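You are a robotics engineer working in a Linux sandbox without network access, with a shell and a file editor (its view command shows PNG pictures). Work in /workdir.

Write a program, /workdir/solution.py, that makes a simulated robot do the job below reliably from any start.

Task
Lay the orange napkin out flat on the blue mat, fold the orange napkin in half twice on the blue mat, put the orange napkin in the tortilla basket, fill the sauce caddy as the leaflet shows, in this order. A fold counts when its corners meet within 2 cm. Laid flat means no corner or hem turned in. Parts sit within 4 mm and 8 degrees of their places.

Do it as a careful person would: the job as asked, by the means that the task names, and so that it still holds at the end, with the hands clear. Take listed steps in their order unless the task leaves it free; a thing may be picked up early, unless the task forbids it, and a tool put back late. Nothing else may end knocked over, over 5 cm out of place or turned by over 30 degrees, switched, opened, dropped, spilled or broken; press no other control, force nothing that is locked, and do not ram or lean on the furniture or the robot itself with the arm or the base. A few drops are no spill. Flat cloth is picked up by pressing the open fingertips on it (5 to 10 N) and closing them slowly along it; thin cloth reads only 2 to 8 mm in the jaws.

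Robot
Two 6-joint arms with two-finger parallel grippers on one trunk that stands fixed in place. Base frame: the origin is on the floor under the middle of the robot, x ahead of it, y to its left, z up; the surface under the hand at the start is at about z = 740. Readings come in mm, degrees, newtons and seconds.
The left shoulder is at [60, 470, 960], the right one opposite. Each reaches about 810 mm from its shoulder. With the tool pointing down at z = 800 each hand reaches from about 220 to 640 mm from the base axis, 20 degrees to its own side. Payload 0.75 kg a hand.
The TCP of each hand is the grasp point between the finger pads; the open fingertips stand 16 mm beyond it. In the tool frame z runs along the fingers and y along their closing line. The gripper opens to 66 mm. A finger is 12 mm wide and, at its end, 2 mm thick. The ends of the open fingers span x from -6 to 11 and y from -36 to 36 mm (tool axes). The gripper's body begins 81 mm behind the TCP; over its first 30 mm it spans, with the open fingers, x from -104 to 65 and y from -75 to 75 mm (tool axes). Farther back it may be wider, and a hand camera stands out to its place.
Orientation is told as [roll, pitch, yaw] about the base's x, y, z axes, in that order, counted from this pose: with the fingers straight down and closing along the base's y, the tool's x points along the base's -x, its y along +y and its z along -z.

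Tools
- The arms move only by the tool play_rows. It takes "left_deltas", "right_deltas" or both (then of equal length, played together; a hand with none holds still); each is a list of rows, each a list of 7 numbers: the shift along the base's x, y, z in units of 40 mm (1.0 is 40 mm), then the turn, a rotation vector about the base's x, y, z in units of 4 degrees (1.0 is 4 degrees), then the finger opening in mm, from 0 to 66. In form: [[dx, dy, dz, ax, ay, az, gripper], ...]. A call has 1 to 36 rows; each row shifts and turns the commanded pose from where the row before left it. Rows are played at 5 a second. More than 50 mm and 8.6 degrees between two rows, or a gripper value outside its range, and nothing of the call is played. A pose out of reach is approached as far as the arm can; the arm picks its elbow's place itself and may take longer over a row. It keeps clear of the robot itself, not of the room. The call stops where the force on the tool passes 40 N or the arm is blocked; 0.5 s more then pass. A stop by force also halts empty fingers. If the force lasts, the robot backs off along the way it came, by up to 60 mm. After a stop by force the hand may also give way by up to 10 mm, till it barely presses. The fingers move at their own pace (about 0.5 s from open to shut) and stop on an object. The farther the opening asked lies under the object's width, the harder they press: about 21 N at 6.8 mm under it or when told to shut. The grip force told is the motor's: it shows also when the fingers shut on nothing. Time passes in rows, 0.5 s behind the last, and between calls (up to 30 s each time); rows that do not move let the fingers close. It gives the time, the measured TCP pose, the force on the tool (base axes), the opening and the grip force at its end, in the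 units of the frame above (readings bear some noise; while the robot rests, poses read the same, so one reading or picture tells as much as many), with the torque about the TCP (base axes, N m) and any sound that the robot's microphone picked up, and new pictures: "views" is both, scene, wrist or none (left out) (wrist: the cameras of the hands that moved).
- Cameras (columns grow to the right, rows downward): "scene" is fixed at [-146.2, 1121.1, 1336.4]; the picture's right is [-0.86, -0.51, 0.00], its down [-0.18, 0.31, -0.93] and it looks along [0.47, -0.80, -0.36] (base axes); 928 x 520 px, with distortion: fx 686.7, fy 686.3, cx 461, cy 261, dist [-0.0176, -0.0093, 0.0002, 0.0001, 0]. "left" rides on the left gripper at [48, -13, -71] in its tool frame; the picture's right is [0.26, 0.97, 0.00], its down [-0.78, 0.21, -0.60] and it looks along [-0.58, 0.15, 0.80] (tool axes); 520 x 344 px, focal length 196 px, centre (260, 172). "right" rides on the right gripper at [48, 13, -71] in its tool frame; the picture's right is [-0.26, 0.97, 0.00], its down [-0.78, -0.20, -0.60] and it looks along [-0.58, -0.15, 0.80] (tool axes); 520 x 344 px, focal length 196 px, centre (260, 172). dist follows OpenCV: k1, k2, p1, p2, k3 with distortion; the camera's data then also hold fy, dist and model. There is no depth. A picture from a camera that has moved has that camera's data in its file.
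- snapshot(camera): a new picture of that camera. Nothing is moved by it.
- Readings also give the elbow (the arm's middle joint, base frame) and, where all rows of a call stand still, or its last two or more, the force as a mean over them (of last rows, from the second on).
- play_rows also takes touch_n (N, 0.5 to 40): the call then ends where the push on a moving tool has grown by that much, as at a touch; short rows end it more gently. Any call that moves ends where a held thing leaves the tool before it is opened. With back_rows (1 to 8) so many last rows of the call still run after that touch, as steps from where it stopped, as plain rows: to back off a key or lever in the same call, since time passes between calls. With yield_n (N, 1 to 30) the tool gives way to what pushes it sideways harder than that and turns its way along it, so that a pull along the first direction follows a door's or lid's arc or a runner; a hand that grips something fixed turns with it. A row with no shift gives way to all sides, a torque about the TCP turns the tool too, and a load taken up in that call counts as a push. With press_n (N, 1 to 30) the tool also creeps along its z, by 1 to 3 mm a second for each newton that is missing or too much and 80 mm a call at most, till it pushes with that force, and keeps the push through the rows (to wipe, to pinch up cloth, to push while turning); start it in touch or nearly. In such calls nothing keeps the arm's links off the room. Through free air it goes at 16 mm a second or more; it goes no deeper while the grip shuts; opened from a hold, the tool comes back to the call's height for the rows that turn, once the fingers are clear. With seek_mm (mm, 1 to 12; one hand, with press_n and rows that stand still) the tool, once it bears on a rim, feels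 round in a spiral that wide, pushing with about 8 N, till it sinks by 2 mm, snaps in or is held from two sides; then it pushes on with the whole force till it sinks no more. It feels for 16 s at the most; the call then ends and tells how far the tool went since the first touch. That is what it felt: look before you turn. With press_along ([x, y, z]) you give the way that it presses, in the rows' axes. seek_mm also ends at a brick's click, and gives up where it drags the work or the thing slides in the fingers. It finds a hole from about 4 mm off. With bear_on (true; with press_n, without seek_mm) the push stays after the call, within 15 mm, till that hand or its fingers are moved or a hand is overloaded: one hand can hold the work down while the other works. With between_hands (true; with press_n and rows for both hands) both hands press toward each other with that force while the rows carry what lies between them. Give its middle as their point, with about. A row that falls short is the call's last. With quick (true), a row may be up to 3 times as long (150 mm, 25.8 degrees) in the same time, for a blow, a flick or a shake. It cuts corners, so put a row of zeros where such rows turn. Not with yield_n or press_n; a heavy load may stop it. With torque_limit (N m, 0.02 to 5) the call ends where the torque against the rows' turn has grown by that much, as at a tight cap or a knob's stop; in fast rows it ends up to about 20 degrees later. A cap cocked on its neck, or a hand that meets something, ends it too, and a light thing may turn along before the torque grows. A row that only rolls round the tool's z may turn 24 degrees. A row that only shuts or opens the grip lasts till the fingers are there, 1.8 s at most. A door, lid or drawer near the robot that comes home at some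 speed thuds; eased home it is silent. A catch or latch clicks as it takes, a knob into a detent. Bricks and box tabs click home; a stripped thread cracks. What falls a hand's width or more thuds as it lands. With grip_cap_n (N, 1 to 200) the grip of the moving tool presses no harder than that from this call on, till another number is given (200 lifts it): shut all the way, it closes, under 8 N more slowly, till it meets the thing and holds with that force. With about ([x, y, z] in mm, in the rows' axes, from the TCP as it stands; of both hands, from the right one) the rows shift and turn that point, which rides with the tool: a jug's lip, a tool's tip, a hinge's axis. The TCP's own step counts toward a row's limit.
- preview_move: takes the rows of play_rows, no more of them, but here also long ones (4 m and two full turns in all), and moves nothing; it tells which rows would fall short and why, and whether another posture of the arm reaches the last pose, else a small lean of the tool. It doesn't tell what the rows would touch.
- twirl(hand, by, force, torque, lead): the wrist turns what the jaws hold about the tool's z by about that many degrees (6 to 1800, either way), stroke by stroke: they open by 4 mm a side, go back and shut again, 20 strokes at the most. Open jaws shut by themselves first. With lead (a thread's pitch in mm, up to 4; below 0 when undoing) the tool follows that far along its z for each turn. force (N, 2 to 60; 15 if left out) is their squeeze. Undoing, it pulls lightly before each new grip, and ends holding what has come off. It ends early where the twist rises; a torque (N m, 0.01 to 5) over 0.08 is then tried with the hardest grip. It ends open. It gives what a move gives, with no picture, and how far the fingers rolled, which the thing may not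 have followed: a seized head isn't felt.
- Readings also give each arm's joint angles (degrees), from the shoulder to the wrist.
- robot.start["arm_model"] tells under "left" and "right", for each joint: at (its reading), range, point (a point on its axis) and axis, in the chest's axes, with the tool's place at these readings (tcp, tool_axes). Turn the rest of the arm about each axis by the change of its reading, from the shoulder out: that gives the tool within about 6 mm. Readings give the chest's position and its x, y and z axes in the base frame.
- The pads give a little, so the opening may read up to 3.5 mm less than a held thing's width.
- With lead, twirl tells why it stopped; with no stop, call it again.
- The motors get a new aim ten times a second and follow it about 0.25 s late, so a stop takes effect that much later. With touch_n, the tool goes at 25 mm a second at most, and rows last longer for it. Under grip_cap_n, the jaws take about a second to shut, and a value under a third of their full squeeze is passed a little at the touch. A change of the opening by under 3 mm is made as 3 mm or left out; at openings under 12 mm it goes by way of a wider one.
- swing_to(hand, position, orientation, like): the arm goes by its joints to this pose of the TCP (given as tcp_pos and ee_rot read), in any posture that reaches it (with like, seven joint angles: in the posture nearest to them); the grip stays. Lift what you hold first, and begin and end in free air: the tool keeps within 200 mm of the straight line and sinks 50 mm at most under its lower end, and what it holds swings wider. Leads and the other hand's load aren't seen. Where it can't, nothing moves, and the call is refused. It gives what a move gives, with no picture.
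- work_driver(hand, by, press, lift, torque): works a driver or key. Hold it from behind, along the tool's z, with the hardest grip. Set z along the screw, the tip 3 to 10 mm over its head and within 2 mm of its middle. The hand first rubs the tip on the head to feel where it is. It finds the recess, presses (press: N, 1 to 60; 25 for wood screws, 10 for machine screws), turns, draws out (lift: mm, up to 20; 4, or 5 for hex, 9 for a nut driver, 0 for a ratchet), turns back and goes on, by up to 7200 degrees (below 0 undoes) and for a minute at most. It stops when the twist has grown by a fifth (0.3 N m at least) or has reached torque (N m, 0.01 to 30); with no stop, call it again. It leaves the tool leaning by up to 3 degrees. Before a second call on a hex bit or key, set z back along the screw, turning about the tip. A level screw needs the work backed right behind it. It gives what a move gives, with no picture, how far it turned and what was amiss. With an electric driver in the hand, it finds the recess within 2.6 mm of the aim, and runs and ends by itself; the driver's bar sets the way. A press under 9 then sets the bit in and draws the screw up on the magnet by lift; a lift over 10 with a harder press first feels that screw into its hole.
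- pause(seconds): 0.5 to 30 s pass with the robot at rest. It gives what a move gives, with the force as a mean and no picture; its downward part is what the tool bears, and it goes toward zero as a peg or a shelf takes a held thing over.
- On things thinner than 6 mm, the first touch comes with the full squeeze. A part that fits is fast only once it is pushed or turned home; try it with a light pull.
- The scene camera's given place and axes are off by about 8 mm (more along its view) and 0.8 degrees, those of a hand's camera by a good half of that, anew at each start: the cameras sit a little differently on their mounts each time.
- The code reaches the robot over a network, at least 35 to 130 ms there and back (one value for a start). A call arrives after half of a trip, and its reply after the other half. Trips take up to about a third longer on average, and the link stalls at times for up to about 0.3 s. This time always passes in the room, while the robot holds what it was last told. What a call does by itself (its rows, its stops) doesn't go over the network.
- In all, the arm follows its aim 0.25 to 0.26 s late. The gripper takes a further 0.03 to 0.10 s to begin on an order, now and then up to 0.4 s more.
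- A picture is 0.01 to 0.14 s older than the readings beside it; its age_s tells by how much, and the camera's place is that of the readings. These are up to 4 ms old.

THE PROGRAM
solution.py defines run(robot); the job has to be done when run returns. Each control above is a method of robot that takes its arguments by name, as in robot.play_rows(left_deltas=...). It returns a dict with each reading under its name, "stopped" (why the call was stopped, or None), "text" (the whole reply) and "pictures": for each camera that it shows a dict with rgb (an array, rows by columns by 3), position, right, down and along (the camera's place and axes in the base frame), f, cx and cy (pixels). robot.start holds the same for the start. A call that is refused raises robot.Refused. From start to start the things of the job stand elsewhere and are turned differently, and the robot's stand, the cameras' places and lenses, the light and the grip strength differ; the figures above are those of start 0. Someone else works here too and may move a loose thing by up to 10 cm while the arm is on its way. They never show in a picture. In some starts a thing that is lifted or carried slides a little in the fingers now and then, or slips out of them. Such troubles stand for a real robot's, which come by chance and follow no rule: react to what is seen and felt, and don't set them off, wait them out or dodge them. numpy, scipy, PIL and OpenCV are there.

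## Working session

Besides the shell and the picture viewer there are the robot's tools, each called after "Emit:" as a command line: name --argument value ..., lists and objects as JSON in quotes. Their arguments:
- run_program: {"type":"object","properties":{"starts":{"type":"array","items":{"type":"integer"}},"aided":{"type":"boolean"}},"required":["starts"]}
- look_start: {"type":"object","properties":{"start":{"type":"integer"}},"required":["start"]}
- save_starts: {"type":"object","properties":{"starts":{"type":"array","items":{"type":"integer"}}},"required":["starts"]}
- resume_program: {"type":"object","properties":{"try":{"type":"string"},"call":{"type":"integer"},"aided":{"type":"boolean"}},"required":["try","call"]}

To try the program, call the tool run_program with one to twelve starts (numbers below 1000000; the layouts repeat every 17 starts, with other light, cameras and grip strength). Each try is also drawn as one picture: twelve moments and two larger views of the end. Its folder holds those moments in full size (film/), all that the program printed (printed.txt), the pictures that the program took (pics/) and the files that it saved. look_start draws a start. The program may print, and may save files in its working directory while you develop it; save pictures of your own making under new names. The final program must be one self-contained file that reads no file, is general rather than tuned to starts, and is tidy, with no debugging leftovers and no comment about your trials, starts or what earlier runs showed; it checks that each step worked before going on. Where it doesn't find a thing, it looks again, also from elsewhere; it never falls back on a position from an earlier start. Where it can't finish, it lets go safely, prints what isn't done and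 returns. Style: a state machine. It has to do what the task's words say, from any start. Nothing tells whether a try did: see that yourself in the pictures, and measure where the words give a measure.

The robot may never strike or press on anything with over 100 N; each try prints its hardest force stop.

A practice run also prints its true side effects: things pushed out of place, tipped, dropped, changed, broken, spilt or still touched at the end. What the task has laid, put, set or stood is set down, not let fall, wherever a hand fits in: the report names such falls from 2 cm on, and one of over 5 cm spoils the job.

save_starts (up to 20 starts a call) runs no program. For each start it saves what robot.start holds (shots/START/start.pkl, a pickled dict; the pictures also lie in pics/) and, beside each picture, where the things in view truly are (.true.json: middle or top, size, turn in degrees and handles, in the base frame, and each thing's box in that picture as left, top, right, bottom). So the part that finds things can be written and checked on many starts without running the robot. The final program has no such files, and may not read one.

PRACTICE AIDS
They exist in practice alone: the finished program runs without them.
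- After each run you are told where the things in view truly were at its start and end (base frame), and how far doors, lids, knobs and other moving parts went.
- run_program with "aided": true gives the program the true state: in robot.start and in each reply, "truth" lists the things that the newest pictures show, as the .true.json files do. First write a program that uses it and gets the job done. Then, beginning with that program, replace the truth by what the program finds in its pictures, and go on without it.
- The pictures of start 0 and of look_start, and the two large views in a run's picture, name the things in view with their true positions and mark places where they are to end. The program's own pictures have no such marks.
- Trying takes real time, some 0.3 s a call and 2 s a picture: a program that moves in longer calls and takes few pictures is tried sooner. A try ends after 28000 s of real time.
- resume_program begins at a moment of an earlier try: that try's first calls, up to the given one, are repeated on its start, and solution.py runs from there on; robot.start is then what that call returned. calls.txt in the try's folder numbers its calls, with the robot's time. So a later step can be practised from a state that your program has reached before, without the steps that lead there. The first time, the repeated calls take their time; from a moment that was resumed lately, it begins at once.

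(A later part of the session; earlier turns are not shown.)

```bash
cd /workdir; for s in 70 75; do grep -n -B3 "stopped in row.*force\|force on the tool" runs/043_start$s/dev.txt | grep -v snaps | cut -c1-250 | sed 's/ C \[\[.*//' | head -14; echo; done; python3 dev/ev.py 043 74 75 fold | cut -c1-900
```

```text
71-56 play_ w9 t 89.0   l [552  99 873] [ 18 -16 -87] F[ 6 -4 -1] w3.6 r [417 -19 878] [  6 -24  41] F[ 4  7 -1] w6.8
72-57 play_ w14 t 91.4   l [ 330   65 1125] [ -7 -24 -39] F[ 1  0 -4] w3.4 r [ 325 -101 1126] [-13 -21  89] F[ 1  0 -2] w6.3
73-58 play_ w6 t 92.2   l [ 329   68 1125] [ -7 -24 -39] F[ 3 -5  3] w3.4 r [ 324 -103 1128] [-13 -21  90] F[3 5 2] w6.3
74:59 play_ w17 t 94.5 {'touch_n': 4} stopped in row 9 (right hand): the force on the tool changed by as much as was asked; the commanded pose now lies on the row's line, as far along as the tool got l [ 321   94 1122] [ -8 -24 -40] F[-3  1 -3] w3.4 
--
96-74 play_ w6 t 129.1   l [548 103 874] [-24  -6  39] F[ 6 -4 -1] w2.9 r [442 -12 876] [  4 -24  44] F[-1  0 -3] w0.9
97-75 play_ w11 t 131.5   l [ 330   58 1122] [-22  10  56] F[ 0  0 -2] w2.9 r [ 323  -86 1129] [-12 -22  90] F[ 0  0 -3] w0.9
98-76 play_ w4 t 132.3   l [ 329   60 1124] [-22  10  56] F[ 3 -6  3] w2.9 r [ 322  -90 1130] [-12 -22  90] F[4 5 3] w0.9
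99:77 play_ w10 t 134.3 {'touch_n': 4} stopped in row 7 (right hand): the force on the tool changed by as much as was asked; the commanded pose now lies on the row's line, as far along as the tool got l [ 320   78 1123] [-23  11  55] F[-3  2 -3] w2.9
--
325-224 play_ w11 t 370.4   l [443 117 875] [  0  -1 -49] F[ 0  0 -2] w1.9 r [ 446 -135  875] [ 2  0 42] F[ 0  0 -3] w1.5
326-225 play_ w16 t 372.6   l [ 334  100 1125] [  0  -1 -48] F[-4  6 -4] w1.9 r [ 330 -134 1126] [ 2  0 44] F[ 1 -1 -3] w1.5
327-226 play_ w7 t 373.5   l [ 333  102 1125] [  0   0 -48] F[ 4 -4  3] w1.9 r [ 330 -136 1128] [ 2  0 44] F[4 5 3] w1.5
328:227 play_ w5 t 374.6 {'touch_n': 4} stopped in row 2 (left hand): the force on the tool changed by as much as was asked; the commanded pose now lies on the row's line, as far along as the tool got l [ 334  105 1126] [  0   0 -48] F[-4  6 -5] w1.9

71-53 play_ w10 t 87.7   l [650  57 880] [ -7 -41 -29] F[ 1 -1 -3] w3.0 r [473 -36 876] [  7  -3 -24] F[ 5  5 -2] w8.6
72-54 play_ w19 t 90.3   l [ 366   60 1125] [-15   3  34] F[-4  5 -4] w3.0 r [ 368 -120 1128] [ 0 -3 44] F[-1 -1 -2] w2.6
73-55 play_ w5 t 91.1   l [ 367   62 1124] [-14   3  34] F[ 6 -8  4] w3.0 r [ 369 -122 1126] [ 0 -3 45] F[6 7 5] w2.6
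74:56 play_ w10 t 93.0 {'touch_n': 4} stopped in row 6 (left hand): the force on the tool changed by as much as was asked; the commanded pose now lies on the row's line, as far along as the tool got l [ 358   73 1123] [-15   4  32] F[-3  3 -4] w3.0 r
--
97-69 play_ w7 t 123.7   l [500 -32 879] [-19 -18  -8] F[ 0  0 -2] w1.7 r [ 609 -129  884] [-12 -17  66] F[ 1  0 -2] w2.4
98-70 play_ w11 t 126.2   l [ 361   30 1129] [  0 -25 -63] F[ 0  1 -2] w1.7 r [ 366 -103 1130] [ 16 -22  11] F[ 0  0 -3] w2.4
99-71 play_ w4 t 127.2   l [ 362   34 1128] [ -1 -25 -63] F[ 3 -3  0] w1.7 r [ 367 -107 1130] [ 16 -22  11] F[4 5 4] w2.4
100:72 play_ w3 t 128.2 {'touch_n': 4} stopped in row 2 (left hand): the force on the tool changed by as much as was asked; the commanded pose now lies on the row's line, as far along as the tool got l [ 362   36 1127] [  0 -25 -63] F[-3  5 -4] w1.7 
--
190-127 play_ w6 t 251.4   l [585 114 770] [ -6 -22  28] F[-2  1  1] w53.9 r [389 -37 775] [-6 -3 34] F[ 0 -1  1] w54.0
191-128 play_ w4 t 252.4   l [587 109 762] [ -7 -21  28] F[-4  5  1] w53.9 r [389 -36 764] [-6 -3 34] F[-4 -5  3] w54.0
192-129 play_ w12 t 256.0 {'press_n': 7.0, 'press_along': [0, 0, -1]}  l [584 118 756] [ -4 -21  28] F[-16  12  10] w31.2 r [387 -29 759] [-6 -4 35] F[-2 -1 12] w2.2
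193:130 play_ w8 t 258.4 {'press_n': 6.0, 'press_along': [0, 0, -1]} stopped in row 3 (left hand): the force on the tool passed its limit at 40 N (the readings are from after the stop); the commanded pose is now the measured one l [582 119 758] [ -3 

--- 74 
  fold_once#137 Ll5,-3 Lr4,3 Ll-2,4 Lr-4,-2 Ll-2,1 Lr2,-1 NN [165:50 h15,15] strips[4,14,32,0] 
  fold_once#272 Ll2,-1 Lr-0,1 Ll1,3 NN [292:50 h12,14] strips[-1,6,30,0]
--- 75 
  fold_once#167 Ll-1,-23 Lr-2,1 Ll5,-2 Lr2,-1 Ll3,1 lN- rN- Ll2,2 Lr-6,4 Lr4,1 Lr-1,-2 lN- rN+ Ll1,1 lN-
```

```bash
cd /workdir; wc -l src/*.py; cat src/g_napkin.py
```

```text
   328 src/a_core.py
   146 src/b_calib.py
   180 src/c_rig.py
   114 src/d_room.py
   236 src/e_sheet.py
   295 src/f_cloth.py
   339 src/g_napkin.py
   336 src/h_things.py
   415 src/i_caddy.py
   187 src/m_job.py
    92 src/z_dev.py
  2668 total


# ---------------------------------------------------------------- spreading the napkin

class Spreader:
    """Lays the napkin out by lifting it at two tips, again and again, until these are two corners."""

    def __init__(self, hands):
        self.hands, self.rig, self.room = hands, hands.rig, hands.room
        x, y = self.room.mat[:2]
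        self.home = np.array([max(x - 30, 415), min(y + 36, -18)])    # the middle of the spread napkin
        self.shuns = []     # points where taking hold led nowhere
        self.let_go = []    # points where the fingers last left the napkin
        self.shares = []    # how much of it showed before each lift by two tips, since the last by one
        self.stalls = 0     # how many of these lifts in a row gained nothing

    def improve(self, sheet):
        """Lift the napkin and lay it down once more; false if no part of it is in reach."""
        share = sheet.area / SIZE ** 2
        self.stalls = self.stalls + 1 if share < min(0.6, max(self.shares, default=0) + 0.05) else 0
        self.shuns += self.let_go * bool(self.stalls)
        self.shares.append(share)
        stuck = self.stalls >= 3 or len(self.shares) >= 14 or is_folded(sheet, 1)
        if self.lies_on_mat(sheet) and not stuck and self.spread(sheet):
            return True
        self.shares = []
        return self.draw_out(sheet)

    def lies_on_mat(self, sheet):
        return mat_distance(sheet.middle, self.room.mat) < 20

    def is_ready(self, sheet):
        """Whether it lies flat on the mat, within reach; a small flaw that keeps coming back is let be."""
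        return (sheet.is_flat(slack=min(sum(share > 0.9 for share in self.shares) / 2, 4))
                and abs(bearing(sheet.axes[0])) < 18 and np.abs(sheet.middle - self.home).max() < 45
                and mat_distance(sheet.corners, self.room.mat).max() < 5)

    def merit(self, sheet, tip):
        """How well worth taking a tip is. What trailed farthest behind the hands is mostly a corner."""
        behind = norm(sheet.outline - np.mean(self.let_go or [sheet.middle], 0))
        trailed = bool(self.let_go) and behind[tip] > max(behind.max() - 15, 280 - 40 * len(self.let_go))
        shunned = sum(norm(sheet.outline[tip] - other) < 45 for other in self.shuns[-4:])
        return max(sheet.cornerness(tip), 0.9 * (trailed and sheet.area < 0.6 * SIZE ** 2)) - 0.6 * shunned

    def take(self, grabs, stances):
        """Pinch the napkin; lets go again unless every hand holds cloth."""
        self.let_go = []
        if self.hands.hover(grabs, stances) and self.hands.pinch(grabs, stances):
            self.shuns.clear()
            return True
        note('untaken')  # dev
        self.shuns += [grab.point for side, grab in grabs.items() if not self.hands.grips(side)]
        self.hands.release(45)
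        return False

    def draw_out(self, sheet, depth=26.0):
        """Lift the napkin by one tip and draw it out across the mat; false if no tip is in reach."""
        order = sorted(sheet.tips, key=lambda tip: -norm(sheet.outline[tip] - sheet.middle)
                       - 100 * self.merit(sheet, tip))
        spots = [sheet.inside(tip, depth) for tip in order] + [(sheet.middle, along(0))]
        for point, inward in spots:
            for side in HANDS[::1 if point[1] > self.room.mat[1] - 20 else -1]:
                grabs = {side: Grab(point, inward, 46, strict=45)}
                stances = self.hands.plan(grabs)
                if stances:
                    note('one', side=side, xy=point)  # dev
                    if self.take(grabs, stances):
                        self.hands.carry([({side: at(self.rig.tip(side), 900)}, 45)])
                        self.trail(side)
                    return True
        return False

    def trail(self, side):
        """Let the napkin hang from one hand, then trail it onto the mat."""
        hands, sign = self.hands, self.rig.arms[side].sign
        hands.headings[side] = -45 * sign
        first, last = self.room.mat[:2] + [-170, -90 * sign], self.room.mat[:2] + [125, 140 * sign]
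        if hands.carry([({side: at(self.room.mat[:2] + [0, 150 * sign], 1170)}, 45)]):
            hands.carry([({side: at(first + share * (last - first), z)}, 42)
                         for share, z in ((0, 1170), (0.15, 1090), (0.6, 900), (1, MAT_Z + 14))])
            self.let_go = [last]
        hands.release()

    def pairs(self, sheet):
        """Pairs of tips, those first that are most like two corners with a hem between them."""
        ranked = []
        for pair in itertools.combinations(sheet.tips, 2):
            span = sheet.outline[pair[0]] - sheet.outline[pair[1]]
            length, hem = norm(span), sheet.hem_between(*pair)
            if length > 150:
                score = hem + 0.4 * min(length, SIZE) - 1.5 * max(length - SIZE - 10, 0)
                score += 30 * abs(span[1]) / length - 80 * (length < 250 and sheet.area > 0.58 * SIZE ** 2)
                score += sum(100 * self.merit(sheet, tip) for tip in pair)
                ranked.append((-score, pair, hem))
        return [entry[1:] for entry in sorted(ranked)[:8]]

    @staticmethod
    def grabs_for(sheet, pair, hem, by_edge):
        """Ways to take two tips, one in each hand: (grabs, turn that squares them, penalty)."""
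        for tips in (pair, pair[::-1]):
            left, right = sheet.outline[list(tips)]
            leftward = unit(left - right)
            swing = wrap(90 - bearing(leftward))
            if abs(swing) > 112:
                continue
            if not by_edge:
                yield {side: Grab(*sheet.inside(tip, 25), 46) for side, tip in zip(HANDS, tips)}, swing, 4.0
            if (hem > 0.6 * norm(left - right) and (hem > 240 or min(sheet.bend[list(tips)]) > 45)
                    and not is_folded(sheet, 2)):
                inward = across(leftward) * np.sign(across(leftward) @ (sheet.middle - left))
                edges = [sheet.outline[norm(sheet.outline - point + 8 * inward).argmin()]
                         for point in (left - 12 * leftward, right + 12 * leftward)]
                yield {side: EdgeGrab(edge, inward, 13) for side, edge in zip(HANDS, edges)}, swing, 0.0

    def spread(self, sheet):
        """Take two tips, let the napkin hang taut between them and lay it out; false if none will do."""
        # Only a grip on the very edge leaves no lasting tuck, so it comes first once the corners lie free.
        for by_edge, (pair, hem) in itertools.product((sheet.area > 0.6 * SIZE ** 2, False), self.pairs(sheet)):
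            options = []
            for grabs, swing, penalty in self.grabs_for(sheet, pair, hem, by_edge):
                stances = self.hands.plan(grabs)
                if stances:
                    cost = sum(stance[0] for stance in stances.values()) + (swing / 70) ** 2 + penalty
                    options.append((cost, grabs, stances, swing))
            if options:
                _, grabs, stances, swing = min(options, key=lambda option: option[0])
                note('two', a=grabs['left'].point, b=grabs['right'].point, hem=hem, psi=swing, edge=isinstance(grabs['left'], EdgeGrab), way=1)  # dev
                if self.take(grabs, stances):
                    self.lay_out(swing, 135 if isinstance(grabs["left"], EdgeGrab) else 131)
                return True
        return False

    def lay_out(self, swing, widest):
        """Hang the napkin squarely in front of the table and trail it onto the mat.

        The table's edge wipes its foot, so that no corner turns under.
        """
        rig, hands = self.rig, self.hands
        tips = hands.tips()
        half = min(norm(tips["left"] - tips["right"]) / 2, widest) - 8

        def both(x, z):
            return {side: at(self.home + [x, arm.sign * half], z) for side, arm in rig.arms.items()}

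        held = hands.carry([({side: at(tip, 860) for side, tip in tips.items()}, 45)])
        for side in HANDS:
            hands.headings[side] += swing
        if held and hands.carry([(both(-85, 1110), 45)]):
            half = self.draw_taut(widest) - 2
            note('taut', span=2 * half + 4)  # dev
            if self.shares[-1] < 0.45:
                hands.shake()
            end = SIZE / 2 - 10
            if hands.holding() and hands.carry(
                    [(both(end - back, z), pace) for back, z, pace in (
                        (392, 1110, 45), (385, 1003, 30), (255, 990, 26), (190, 930, 36), (40, 790, 40),
                        (0, MAT_Z + 18, 20))]):
                self.let_go = [tip[:2] + [15, 0] for tip in hands.tips().values()]
                hands.slip_off(along(0), dip=11)
                return
        self.after_slip()

    def draw_taut(self, widest):
        """The hands part until they feel the pull; gives half their distance."""
        rig = self.rig
        rig.move({side: pose(rig.tip(side) + [0, 3 * arm.sign, 0], pace=4) for side, arm in rig.arms.items()})
        rest = widest - norm(rig.tip("left") - rig.tip("right")) / 2
        if rest > 2:
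            steps = int(np.ceil(rest / 5))
            rig.play({side: [[0, arm.sign * rest / steps / 40, 0, 0, 0, 0, 0]] * steps
                      for side, arm in rig.arms.items()}, touch_n=4)
        return norm(rig.tip("left") - rig.tip("right")) / 2

    def after_slip(self):
        """Bring down what is still held."""
        hands = self.hands
        note('slip', why=self.rig.stopped)  # dev
        hands.forget_empty()
        if len(hands.headings) == 1 and hands.tips().popitem()[1][2] > MAT_Z + 110:
            self.trail(*hands.headings)
        elif hands.headings:
            hands.carry([({side: at(tip, MAT_Z + 16) for side, tip in hands.tips().items()}, 30)])
            hands.release()


# ---------------------------------------------------------------- folding the napkin and putting it away

HALF = 147.0    # from the hems to the crease of a true fold
STRIP = 7.5     # so much of the lower hem is left bare after the first fold, for the fingers to catch


class Folder:
    """Folds the napkin by lifting its midline and trailing it down again; draws it into the basket."""

    def __init__(self, hands, flat):
        self.hands, self.rig, self.margins = hands, hands.rig, flat.margins()
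        self.home = np.array([max(hands.room.mat[0] - 172, 313) + HALF / 2, -34])    # of the halved napkin
        self.strip = STRIP    # as it was last seen
        self.misses = 0       # how often the second fold has failed
        self.deeper = 0       # how much farther in than at its end the two hems are to be pinched

    def middle_stripe(self, first, second):
        """How far the middle stripe lies from the midline between two hems, towards the second."""
        return (self.margins[first] - self.margins[second]) / 2

    def take_line(self, grabs, stances, layers):
        """Pinch both ends of a line; true if both hands hold."""
        if not (stances and self.hands.hover(grabs, stances)):
            return False
        for side, grab in grabs.items():
            grab.aim(self.hands.close_up(side, MAT_Z + 2 * layers))
        return self.hands.pinch(grabs, stances)

    def hang_and_lay(self, stances, spine, onward, run):
        """Lift the held midline until the halves hang, and trail them over `run` so that it ends at `spine`.

        The hems touch down sliding, so that no corner turns under.
        """
        hands, tips, line = self.hands, self.hands.tips(), across(onward)
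        half = norm(tips["left"] - tips["right"]) / 2 + 1.5
        swing = turn([0, 0, wrap(bearing(line) - bearing(tips["left"] - tips["right"]))])
        path = (run, 150, 22), (run, 146, 22), (run - 62, 116, 16), (0.35 * run, 62, 22), (12, 18, 14)
        ways = {side: [pose(at(tip, MAT_Z + 150), pace=22)] + [
            pose(at(spine - back * onward + self.rig.arms[side].sign * half * line, MAT_Z + height),
                 swing @ stances[side][2], pace=pace) for back, height, pace in path]
            for side, tip in tips.items()}
        return self.lay_down(ways, onward)

    def lay_down(self, ways, onward):
        """Carry the held edge to the ends of these ways and let go; false if it got lost."""
        if self.rig.move(ways) and self.hands.holding():
            self.hands.slip_off(onward)
            return True
        note('lost', why=self.rig.stopped)  # dev
        self.hands.set_down()
        return False

    def fold_once(self, flat):
        """The near half ends on top of the far half."""
        (away, rightward), corners = flat.axes, flat.corners
        stripe = self.middle_stripe("near", "far") * away
        grabs = {side: LineGrab(corners[ends].mean(0), sign * rightward, 11, stripe)
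                 for side, ends, sign in (("left", [0, 3], 1), ("right", [1, 2], -1))}
        stances = self.hands.plan(grabs)
        if not self.take_line(grabs, stances, 1):
            self.hands.unpinch(grabs)
            return False
        return self.hang_and_lay(stances, self.home + [HALF / 2, 0], along(0), 215)

    def fold_twice(self, halved):
        """The right half ends on top of the left. The left hand, leaning, catches the bare lower hem."""
        away, rightward = halved.axes
        hem, heading = halved.edge_near(halved.corners[:2].mean(0), away), bearing(away)
        stripe = self.middle_stripe("left", "right") * rightward
        grabs = {"left": LineGrab(hem, away, max(self.strip + 0.5 + self.deeper, 6.5), stripe),
                 "right": LineGrab(halved.edge_near(hem + HALF * away, -away), -away, 15, stripe, at_hem=False)}
        crease, arm = at(grabs["right"].point, MAT_Z), self.rig.arms["right"]
        tilt = min(range(0, 20, 2), key=lambda tilt: max(arm.overreach(tool(heading, tilt), crease), 0))
        stances = {"left": (0, heading, tool(heading, 27 + tilt)), "right": (0, heading, tool(heading, tilt))}
        if not (self.take_line(grabs, stances, 2) and self.both_layers_rise(grabs["left"])):
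            self.hands.unpinch(grabs)
            return False
        return self.hang_and_lay(stances, self.home + [-4, 56], along(90), 182)

    def both_layers_rise(self, grab):
        """Lift a little more and see whether the mat has come bare where the hem lay."""
        self.rig.move({side: pose(at(tip, MAT_Z + 34), pace=10) for side, tip in self.hands.tips().items()}, rest=1)
        view = self.rig.view("left")
        pixels = view.project([at(grab.point + (depth - grab.inset) * grab.inward + aside * across(grab.inward), MAT_Z + 1)
                               for depth in (3, 5, 7, 9) for aside in (-4, 0, 4)])
        bare = np.mean(sample(view.rgb[..., 2], pixels) > sample(view.rgb[..., 0], pixels))
        both = self.rig.arms["left"].width > 1.9
        note('mid2', bare=100 * bare, w=self.rig.arms['left'].width, inset=float(grab.inset))  # dev
        self.deeper += -2 if bare < 0.5 else 0 if both else 2
        return bare >= 0.5 and both

    def mend(self, halved):
        """Draw the top layer square, with an even strip of the lower hem left bare; true once it lies so."""
        hands, (away, rightward), corners = self.hands, halved.axes, halved.corners
        hems = {side: halved.edge_near(corners[:2].mean(0) + aside * rightward, away)
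                for side, aside in zip(HANDS, (-92, 92))}
        goals = hands.poise({side: hem + 48 * away for side, hem in hems.items()}, bearing(away), MAT_Z + 4)
        overhangs = 2 * (halved.sides()[[3, 1]] - HALF - 2.5)
        for attempt in range(5 if goals else 0):
            views = {side: hands.close_up(side, MAT_Z + 2.5) for side in HANDS}
            strips = np.array([views[side].bare_strip(hems[side], away, self.margins["near"]) for side in HANDS])
            flanks = np.array([max(views[side].bare_strip(corner + 45 * away, way * rightward, self.margins[side]), 0)
                               for side, corner, way in zip(HANDS, corners, (1, -1))])
            note('strips', mm=np.r_[strips, flanks], _hems=hems, _away=away, P=REC.state())  # dev
            if flanks.sum() > 15 + 10 * (abs(strips[0] - strips[1]) > 10):
                return False    # a side is turned in
            # Where nothing lies bare, the top layer overhangs, and the side is longer for it.
            shifts = STRIP - np.where(strips > 3.5, strips, -np.maximum(overhangs, 0))
            aside = flanks[1] - flanks[0]
            if np.abs(shifts).max() < 2.6 + attempt / 3 and abs(aside) < 5 + attempt:
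                self.strip = strips.mean()
                return True
            overhangs -= shifts
            hands.nudge(goals, {side: shift * away + (0.8 * aside - arm.sign) * rightward
                                for (side, arm), shift in zip(self.rig.arms.items(), shifts)})
        return False

    def put_away(self, folded, basket):
        """Take the napkin by its spine and trail it over the rim into the basket."""
        hands, inward = self.hands, folded.axes[1]
        grabs = {"left": EdgeGrab(folded.edge_near(folded.corners[[0, 3]].mean(0), inward), inward, 18.5, True)}
        stances = hands.plan(grabs)
        if not (stances and hands.hover(grabs, stances) and hands.pinch(grabs, stances)):
            hands.release()
            return False
        self.rig.picture('left'); note('taken', _c=REC.corners() if REC.truth else None)  # dev
        start, ahead = self.rig.tip("left")[:2], along(90 + basket[2])
        end = basket[:2] + 40 * ahead
        guides = np.array([start, start - 110 * inward, end - 170 * ahead, end])
        tail, way = start + 90 * inward, []
        for u in np.linspace(0, 1, 15)[1:]:
            point = np.dot([(1 - u) ** 3, 3 * u * (1 - u) ** 2, 3 * u * u * (1 - u), u ** 3], guides)
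            pull = unit(point - tail)
            tail = point - 90 * pull
            height = np.interp(norm(end - point), [0, 25, 115, 200, 300], [20, 32, 65, 65, 24])
            heading = stances["left"][1] + wrap(bearing(pull) - bearing(-inward))
            way.append(pose(at(point, MAT_Z + height), tool(heading), pace=22))
        return self.lay_down({"left": way}, ahead)


def is_folded(sheet, quarters):
    """Whether the outline is about that of so many quarters of the napkin, side by side."""
    sides = np.tile([quarters * HALF, HALF], 2)
    return 0.85 < sheet.area / (quarters * HALF ** 2) < 1.3 and np.abs(sheet.sides() - sides - 3).max() < 24


def is_neat(sheet, slack):
    """Whether the outline is that of four quarters squarely on one another."""
    sides = HALF + 2 + np.array([0, STRIP / 2, -1, STRIP / 2])
    return is_folded(sheet, 1) and np.abs(sheet.sides() - sides).max() < 7 + slack


def lies_in(sheet, basket):
    return np.abs((sheet.outline - basket[:2]) @ turn2(basket[2])).max() < BASKET_HALF - 4
```

```bash
cd /workdir; cat src/f_cloth.py
```

```text
# ---------------------------------------------------------------- handling cloth

CREEP = 1.5    # a hand slides about so far outward as it starts to press
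PRESS = 7.0    # of the fingertips on the cloth, in newtons
DOWN = [0, 0, -1]


class Grab:
    """Where and how a hand pinches cloth; `inward` leads from there into the cloth."""

    def __init__(self, point, inward, opening, heading=None, strict=35.0):
        self.point, self.inward, self.opening, self.strict = np.asarray(point), inward, opening, strict
        self.heading = bearing(inward) if heading is None else heading
        self.roll, self.tilt, self.still = np.zeros(3), 0, False
        self.sink, self.halt = 0, False  # dev

    def vary(self):
        """Change the grab after it has missed."""
        self.point, self.opening = self.point + 3 * self.inward, min(self.opening + 6, OPEN)

    def closing(self):
        """Rows that come to bear and then close the fingers, in an unbroken motion."""
        shares = np.r_[[1] * 6, np.linspace(1, 0, 7), 0, 0]
        if self.halt: shares = np.r_[[1] * 5, 0.8, 0.6, 0.45, 0.45, 0.45, 0.45, 0.25, 0.05, 0, 0]  # dev
        shifts = -np.diff(shares, prepend=1)[:, None] * at(self.inward * self.still * self.opening / 2, -self.sink) / 40
        return stirred(np.c_[shifts, np.zeros_like(shifts), self.opening * shares])


class EdgeGrab(Grab):
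    """One finger, rolled lower, bears beside the cloth and pushes its edge up against the other.

    They meet `depth` inside the edge; with `still`, the inner one stays where it starts.
    """

    def __init__(self, edge, inward, depth, still=False):
        super().__init__(edge + depth * inward, inward, 2 * depth + 22, bearing(inward) + 90, 8.0)
        self.roll, self.still = 5 * at(-across(inward), 0), still
        self.edge, self.depth = edge, depth  # dev
        if not still: self.vary(); self.tilt = RNG.choice([0, 20])  # dev

    def vary(self):
        if self.still: return  # dev
        self.depth = RNG.choice([9, 13, 17]); self.point = self.edge + self.depth * self.inward; self.opening = 2 * self.depth + 20  # dev
        self.roll = RNG.choice([2.5, 5, 7.5]) * at(-across(self.inward), 0); self.sink = RNG.choice([0, 4]); self.halt = RNG.random() < 0.5  # dev


class LineGrab(Grab):
    """The fingers close on a line that runs inward from the edge; `stripe` leads from it to a pale stripe."""

    def __init__(self, edge, inward, inset, stripe, at_hem=True):
        super().__init__(edge + inset * inward, inward, 43, strict=6.0)
        self.inset, self.stripe, self.at_hem = inset, stripe, at_hem

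    def aim(self, cloth):
        """Put the point right by a close view of the cloth."""
        inward, beside = self.inward, across(self.inward)
        p0 = self.point  # dev
        self.point = self.point + beside * cloth.stripe_near(self.point + self.stripe, beside, np.outer([4, 36], inward))
        if self.at_hem:
            self.point = cloth.edge_near(self.point - self.inset * inward, inward) + self.inset * inward
        note('aim', s='%.0f' % bearing(inward), off=(self.point - p0) @ beside, deep=(self.point - p0) @ inward, z=cloth.z, _p=self.point, _in=inward, _inset=self.inset, _stripe=self.stripe)  # dev

    def vary(self):
        self.point, self.inset = self.point + 2 * self.inward, self.inset + 2


def stirred(rows):
    """These rows with a tremor too small to matter, so that each takes its time and no more."""
    rows = np.array(rows, float)
    rows[:, 0] += 0.004 * (-1) ** np.arange(len(rows))
    return rows


class Hands:
    """Pinching, carrying and laying down cloth with one hand or both."""

    def __init__(self, rig, room):
        self.rig, self.room = rig, room
        self.headings = {}    # of the hands that hold cloth

    def tips(self):
        return {side: self.rig.tip(side) for side in self.headings}

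    def survey(self):
        """Both hands rise over the mat; gives their views."""
        x, y = self.room.mat[:2]
        return self.tidied(self.rig.look({
            side: [self.raised(side), pose([x - 85, y + 30 + 150 * arm.sign, 1035], tool(-100 * arm.sign, 5), OPEN)]
            for side, arm in self.rig.arms.items()}))

    def tidied(self, views):
        """These views without the other things that have warm colours."""
        self.room.blank_out(views, ["caddy", *CRUETS])
        return views

    def look_at(self, spot, back=150.0):
        """The view of the nearer hand from so far short of a spot on the table."""
        side = "left" if spot[1] > self.room.mat[1] else "right"
        arm, ways = self.rig.arms[side], {s: self.parked(s) for s in HANDS}
        heading, back = arm.outward(spot), min(back, norm(spot - arm.shoulder[:2]) - 270)
        tilt = bearing([330, back + 48]) - 18
        ways[side][1] = pose(at(spot - back * along(heading), 985), tool(heading, tilt), OPEN)
        self.rig.travel(ways, rest=2)
        return self.tidied([self.rig.view(side)])[0]

    def close_up(self, side, z=None):
        """What a hand sees of cloth at that height, or else at that of its own fingertips."""
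        axes, tip = self.rig.arms[side].pose()
        return CloseUp(self.rig.view(side), z or tip[2] - 5.2 * abs(axes[2, 0]))

    def raised(self, side, z=890.0):
        """A waypoint straight over the hand."""
        tip = self.rig.tip(side)
        return pose() if tip[2] > z - 15 else pose(at(tip, z))

    def parked(self, side):
        """The way of an idle hand to where it hinders nothing."""
        sign = self.rig.arms[side].sign
        return [self.raised(side), pose([340, 330 * sign, 1010], tool(-65 * sign, 5), OPEN)]

    def withdraw(self):
        self.rig.travel({side: self.parked(side) for side in HANDS})

    def approach(self, goals, grips):
        """Bring hands over their (tip, axes) goals, an idle one out of the way; true if they got there."""
        ways = {side: self.parked(side) for side in HANDS if side not in self.headings}
        ends = {**self.tips(), **{side: tip for side, (tip, _) in goals.items()}}
        for side, (tip, axes) in goals.items():
            ways[side] = [self.raised(side), pose(at(tip, 885), axes, grips[side]),
                          pose(tip + 45 * UP, axes), pose(tip + 18 * UP, pace=20)]
            # Hands that end one behind the other take their places and turn before they close in.
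            if len(ends) == 2 and ends["left"][1] - ends["right"][1] < 90:
                ways[side].insert(1, pose(at(tip + [0, 85 * self.rig.arms[side].sign, 0], 885), axes, grips[side]))
        return self.rig.travel(ways) and all(norm(self.rig.tip(side) - tip - 18 * UP) < 25
                                             for side, (tip, _) in goals.items())

    def plan(self, grabs):
        """Stances for {hand: Grab}, or None if there are none."""
        return self.room.together({side: self.room.stances(side, grab) for side, grab in grabs.items()})

    def landing(self, side, grab):
        """Where to aim the fingertips so that they come to bear on the grab's point."""
        return at(grab.point - CREEP * along(self.rig.arms[side].outward(grab.point)), MAT_Z)

    def hover(self, grabs, stances):
        """Bring the open fingers just over their points; true if they got there."""
        return self.approach({side: (self.landing(side, grab), stances[side][2]) for side, grab in grabs.items()},
                             {side: grab.opening for side, grab in grabs.items()})

    def land(self, grabs, stances):
        """Lower the open fingers to the cloth; for a line, try until they are seen to bear on it."""
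        rig, aims = self.rig, {side: self.landing(side, grab) for side, grab in grabs.items()}
        for tries_left in (3, 2, 1, 0):
            rig.move({side: pose(aim + 5 * UP, stances[side][2], pace=7) for side, aim in aims.items()})
            if not all(isinstance(grab, LineGrab) for grab in grabs.values()):
                return
            rig.settle({side: (aim + 5 * UP, stances[side][2]) for side, aim in aims.items()}, within=1.8)
            if not tries_left:
                return
            rig.play({side: stirred([[0] * 6 + [grabs[side].opening]] * 5) for side in aims},
                     press_n=PRESS - 2, press_along=DOWN)
            for side in list(aims):
                grab = grabs[side]
                grab.aim(self.close_up(side))
                miss = grab.point - rig.tip(side)[:2]
                note('landed', s=side[0], miss=np.array([miss @ across(grab.inward), miss @ grab.inward]))  # dev
                aims[side] = self.landing(side, grab)
                # A hand may rise beside the right one only if that rises too.
                if (abs(miss @ across(grab.inward)) < 2.6 and abs(miss @ grab.inward) < max(0.3 * grab.inset, 1.8)
                        and (side == "left" or "left" not in aims)):
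                    del aims[side]
            if not aims:
                return
            rig.move({side: [pose(rig.tip(side) + 9 * UP, pace=9), pose(aim + 16 * UP, pace=9)]
                      for side, aim in aims.items()})

    def pinch(self, grabs, stances):
        """From just above, pinch the cloth and lift it a little; a hand that gets none tries again."""
        rig, empty = self.rig, dict(grabs)
        for attempt in range(3):
            if attempt:
                for side, grab in empty.items():
                    old = grab.roll  # dev
                    grab.vary()
                    stances[side] = stances[side][:2] + (turn(grab.roll - old) @ stances[side][2],)  # dev
                rig.move({side: [pose(self.landing(side, grab) + 20 * UP, stances[side][2], grab.opening), pose()]
                          for side, grab in empty.items()})
            self.land(empty, stances)
            self.squeeze(empty)
            w0 = {s: rig.arms[s].width for s in empty}; t0 = {s: rig.arms[s].pose() for s in empty}  # dev
            if isinstance([*empty.values()][0], (LineGrab, EdgeGrab)): [rig.picture(s) for s in empty]; note('tuck', _points={s: (g.point, g.inward) for s, g in empty.items()})  # dev
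            rig.move({side: [pose(rig.tip(side) + 14 * UP, pace=7), pose()] for side in empty})
            pinched(rig, grabs, empty, attempt, w0, t0)  # dev
            empty = {side: grab for side, grab in empty.items() if not self.grips(side)}
            if not empty:
                break
        self.headings.update({side: stances[side][1] for side in grabs})
        return not empty

    def squeeze(self, grabs):
        """Press the open fingertips on the cloth and close them slowly, until they bite."""
        rig = self.rig
        rig.play({side: grab.closing() for side, grab in grabs.items()}, press_n=PRESS, press_along=DOWN)
        OPT['first'] = {s: (rig.arms[s].width, rig.reply[s + "_finger_force"], bool(rig.stopped)) for s in grabs}  # dev
        for force in (PRESS - 1, 3):
            if all(rig.arms[side].width < 9 and rig.reply[side + "_finger_force"] > 14 for side in grabs):
                break
            rig.play(dict.fromkeys(grabs, stirred(np.zeros((3, 7)))), press_n=force, press_along=DOWN)

    def unpinch(self, grabs):
        """Undo a pinch: press the fingers down again and open them along the cloth."""
        rig, grabs = self.rig, {side: grabs[side] for side in self.headings}
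        if not grabs:
            return
        rig.move({side: pose(at(grab.point, MAT_Z + 6), pace=8) for side, grab in grabs.items()})
        rig.play({side: stirred([[0] * 6 + [opening] for opening in (0, 0, 0, 0, 12, 18, 24, 30, 30)])
                  for side in grabs}, press_n=3, press_along=DOWN)
        rig.move({side: pose(rig.tip(side) + 45 * UP, pace=12) for side in grabs})
        self.headings = {}

    def grips(self, side):
        return 0.4 < self.rig.arms[side].width < 15

    def holding(self):
        return all(map(self.grips, self.headings))

    def forget_empty(self):
        """Hands that have lost the cloth move out of the way."""
        for side in list(self.headings):
            if not self.grips(side):
                del self.headings[side]
                self.rig.move({side: self.parked(side)})

    def carry(self, path, **options):
        """Take the held cloth through ({hand: point}, pace) waypoints; true if it is still held."""
        ways = {side: [] for side in self.headings}
        for tips, pace in path:
            axes = self.room.carrying(tips, self.headings)
            for side in ways:
                ways[side].append(pose(tips[side], axes[side], pace=pace))
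        return self.rig.move(ways, **options) and self.holding()

    def shake(self):
        """Jerk the held cloth up and down, so that its folds fall open."""
        rows = [[0, 0, step, 0, 0, 0, 0] for step in (0.75, -1.5, 1.5, -1.5, 0.75, 0, 0)]
        self.rig.play(dict.fromkeys(self.headings, rows), quick=True)

    def release(self, opening=50.0):
        """Open where the hands are, then draw them up."""
        if self.headings:
            self.rig.move({side: [pose(grip=opening), pose(), pose(), pose(), pose(tip + 45 * UP, pace=15)]
                           for side, tip in self.tips().items()})
        self.headings = {}

    def slip_off(self, onward, dip=0.0):
        """Loosen the fingers and draw them on, so much lower, so that the held edge falls that way."""
        step = at(onward, 0)
        self.rig.move({side: [pose(grip=14), pose(tip - dip * UP, pace=7), pose(tip + 14 * step - dip * UP, pace=7),
                              pose(tip + 26 * step - dip * UP, grip=20, pace=7),
                              pose(tip + 28 * step + 50 * UP, grip=40, pace=16)]
                       for side, tip in self.tips().items()})
        self.headings = {}

    def set_down(self):
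        """Lower what is held and let go of it."""
        if self.headings:
            self.rig.move({side: pose(at(tip, MAT_Z + 16), pace=20) for side, tip in self.tips().items()})
            self.release()

    def poise(self, spots, heading, floor):
        """Bring shut fingers just over these spots; gives each hand's (tip, axes) there, or None."""
        stances = self.plan({side: Grab(spot, along(heading), 0, strict=20) for side, spot in spots.items()})
        goals = {side: (at(spots[side], floor), stance[2]) for side, stance in (stances or {}).items()}
        if goals and self.approach(goals, dict.fromkeys(spots, 0)):
            self.rig.move(dict.fromkeys(spots, pose()))
            return goals
        return None

    def nudge(self, goals, shifts):
        """From their poise, the fingers press lightly on the top layer, draw it along and come back."""
        rig = self.rig
        rig.move({side: pose(tip + 6 * UP, axes, pace=7) for side, (tip, axes) in goals.items()})
        rig.play(dict.fromkeys(goals, stirred(np.zeros((5, 7)))), press_n=2.5, press_along=DOWN)
        ends = {side: rig.tip(side)[:2] + shift for side, shift in shifts.items()}
        for _ in range(4):
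            rests = {side: end - rig.tip(side)[:2] for side, end in ends.items()}
            if max(map(norm, rests.values())) < 1.5:
                break
            rig.play({side: [[*rest / 160, 0, 0, 0, 0, 0]] * 4 for side, rest in rests.items()},
                     press_n=2.5, press_along=DOWN)
        rig.move({side: [pose(rig.tip(side) + 22 * UP, pace=11), pose(tip + 20 * UP, axes, pace=12)]
                  for side, (tip, axes) in goals.items()}, rest=1)
        note('nudged', **{s[0]: np.round(shifts[s]).tolist() for s in shifts})  # dev
```

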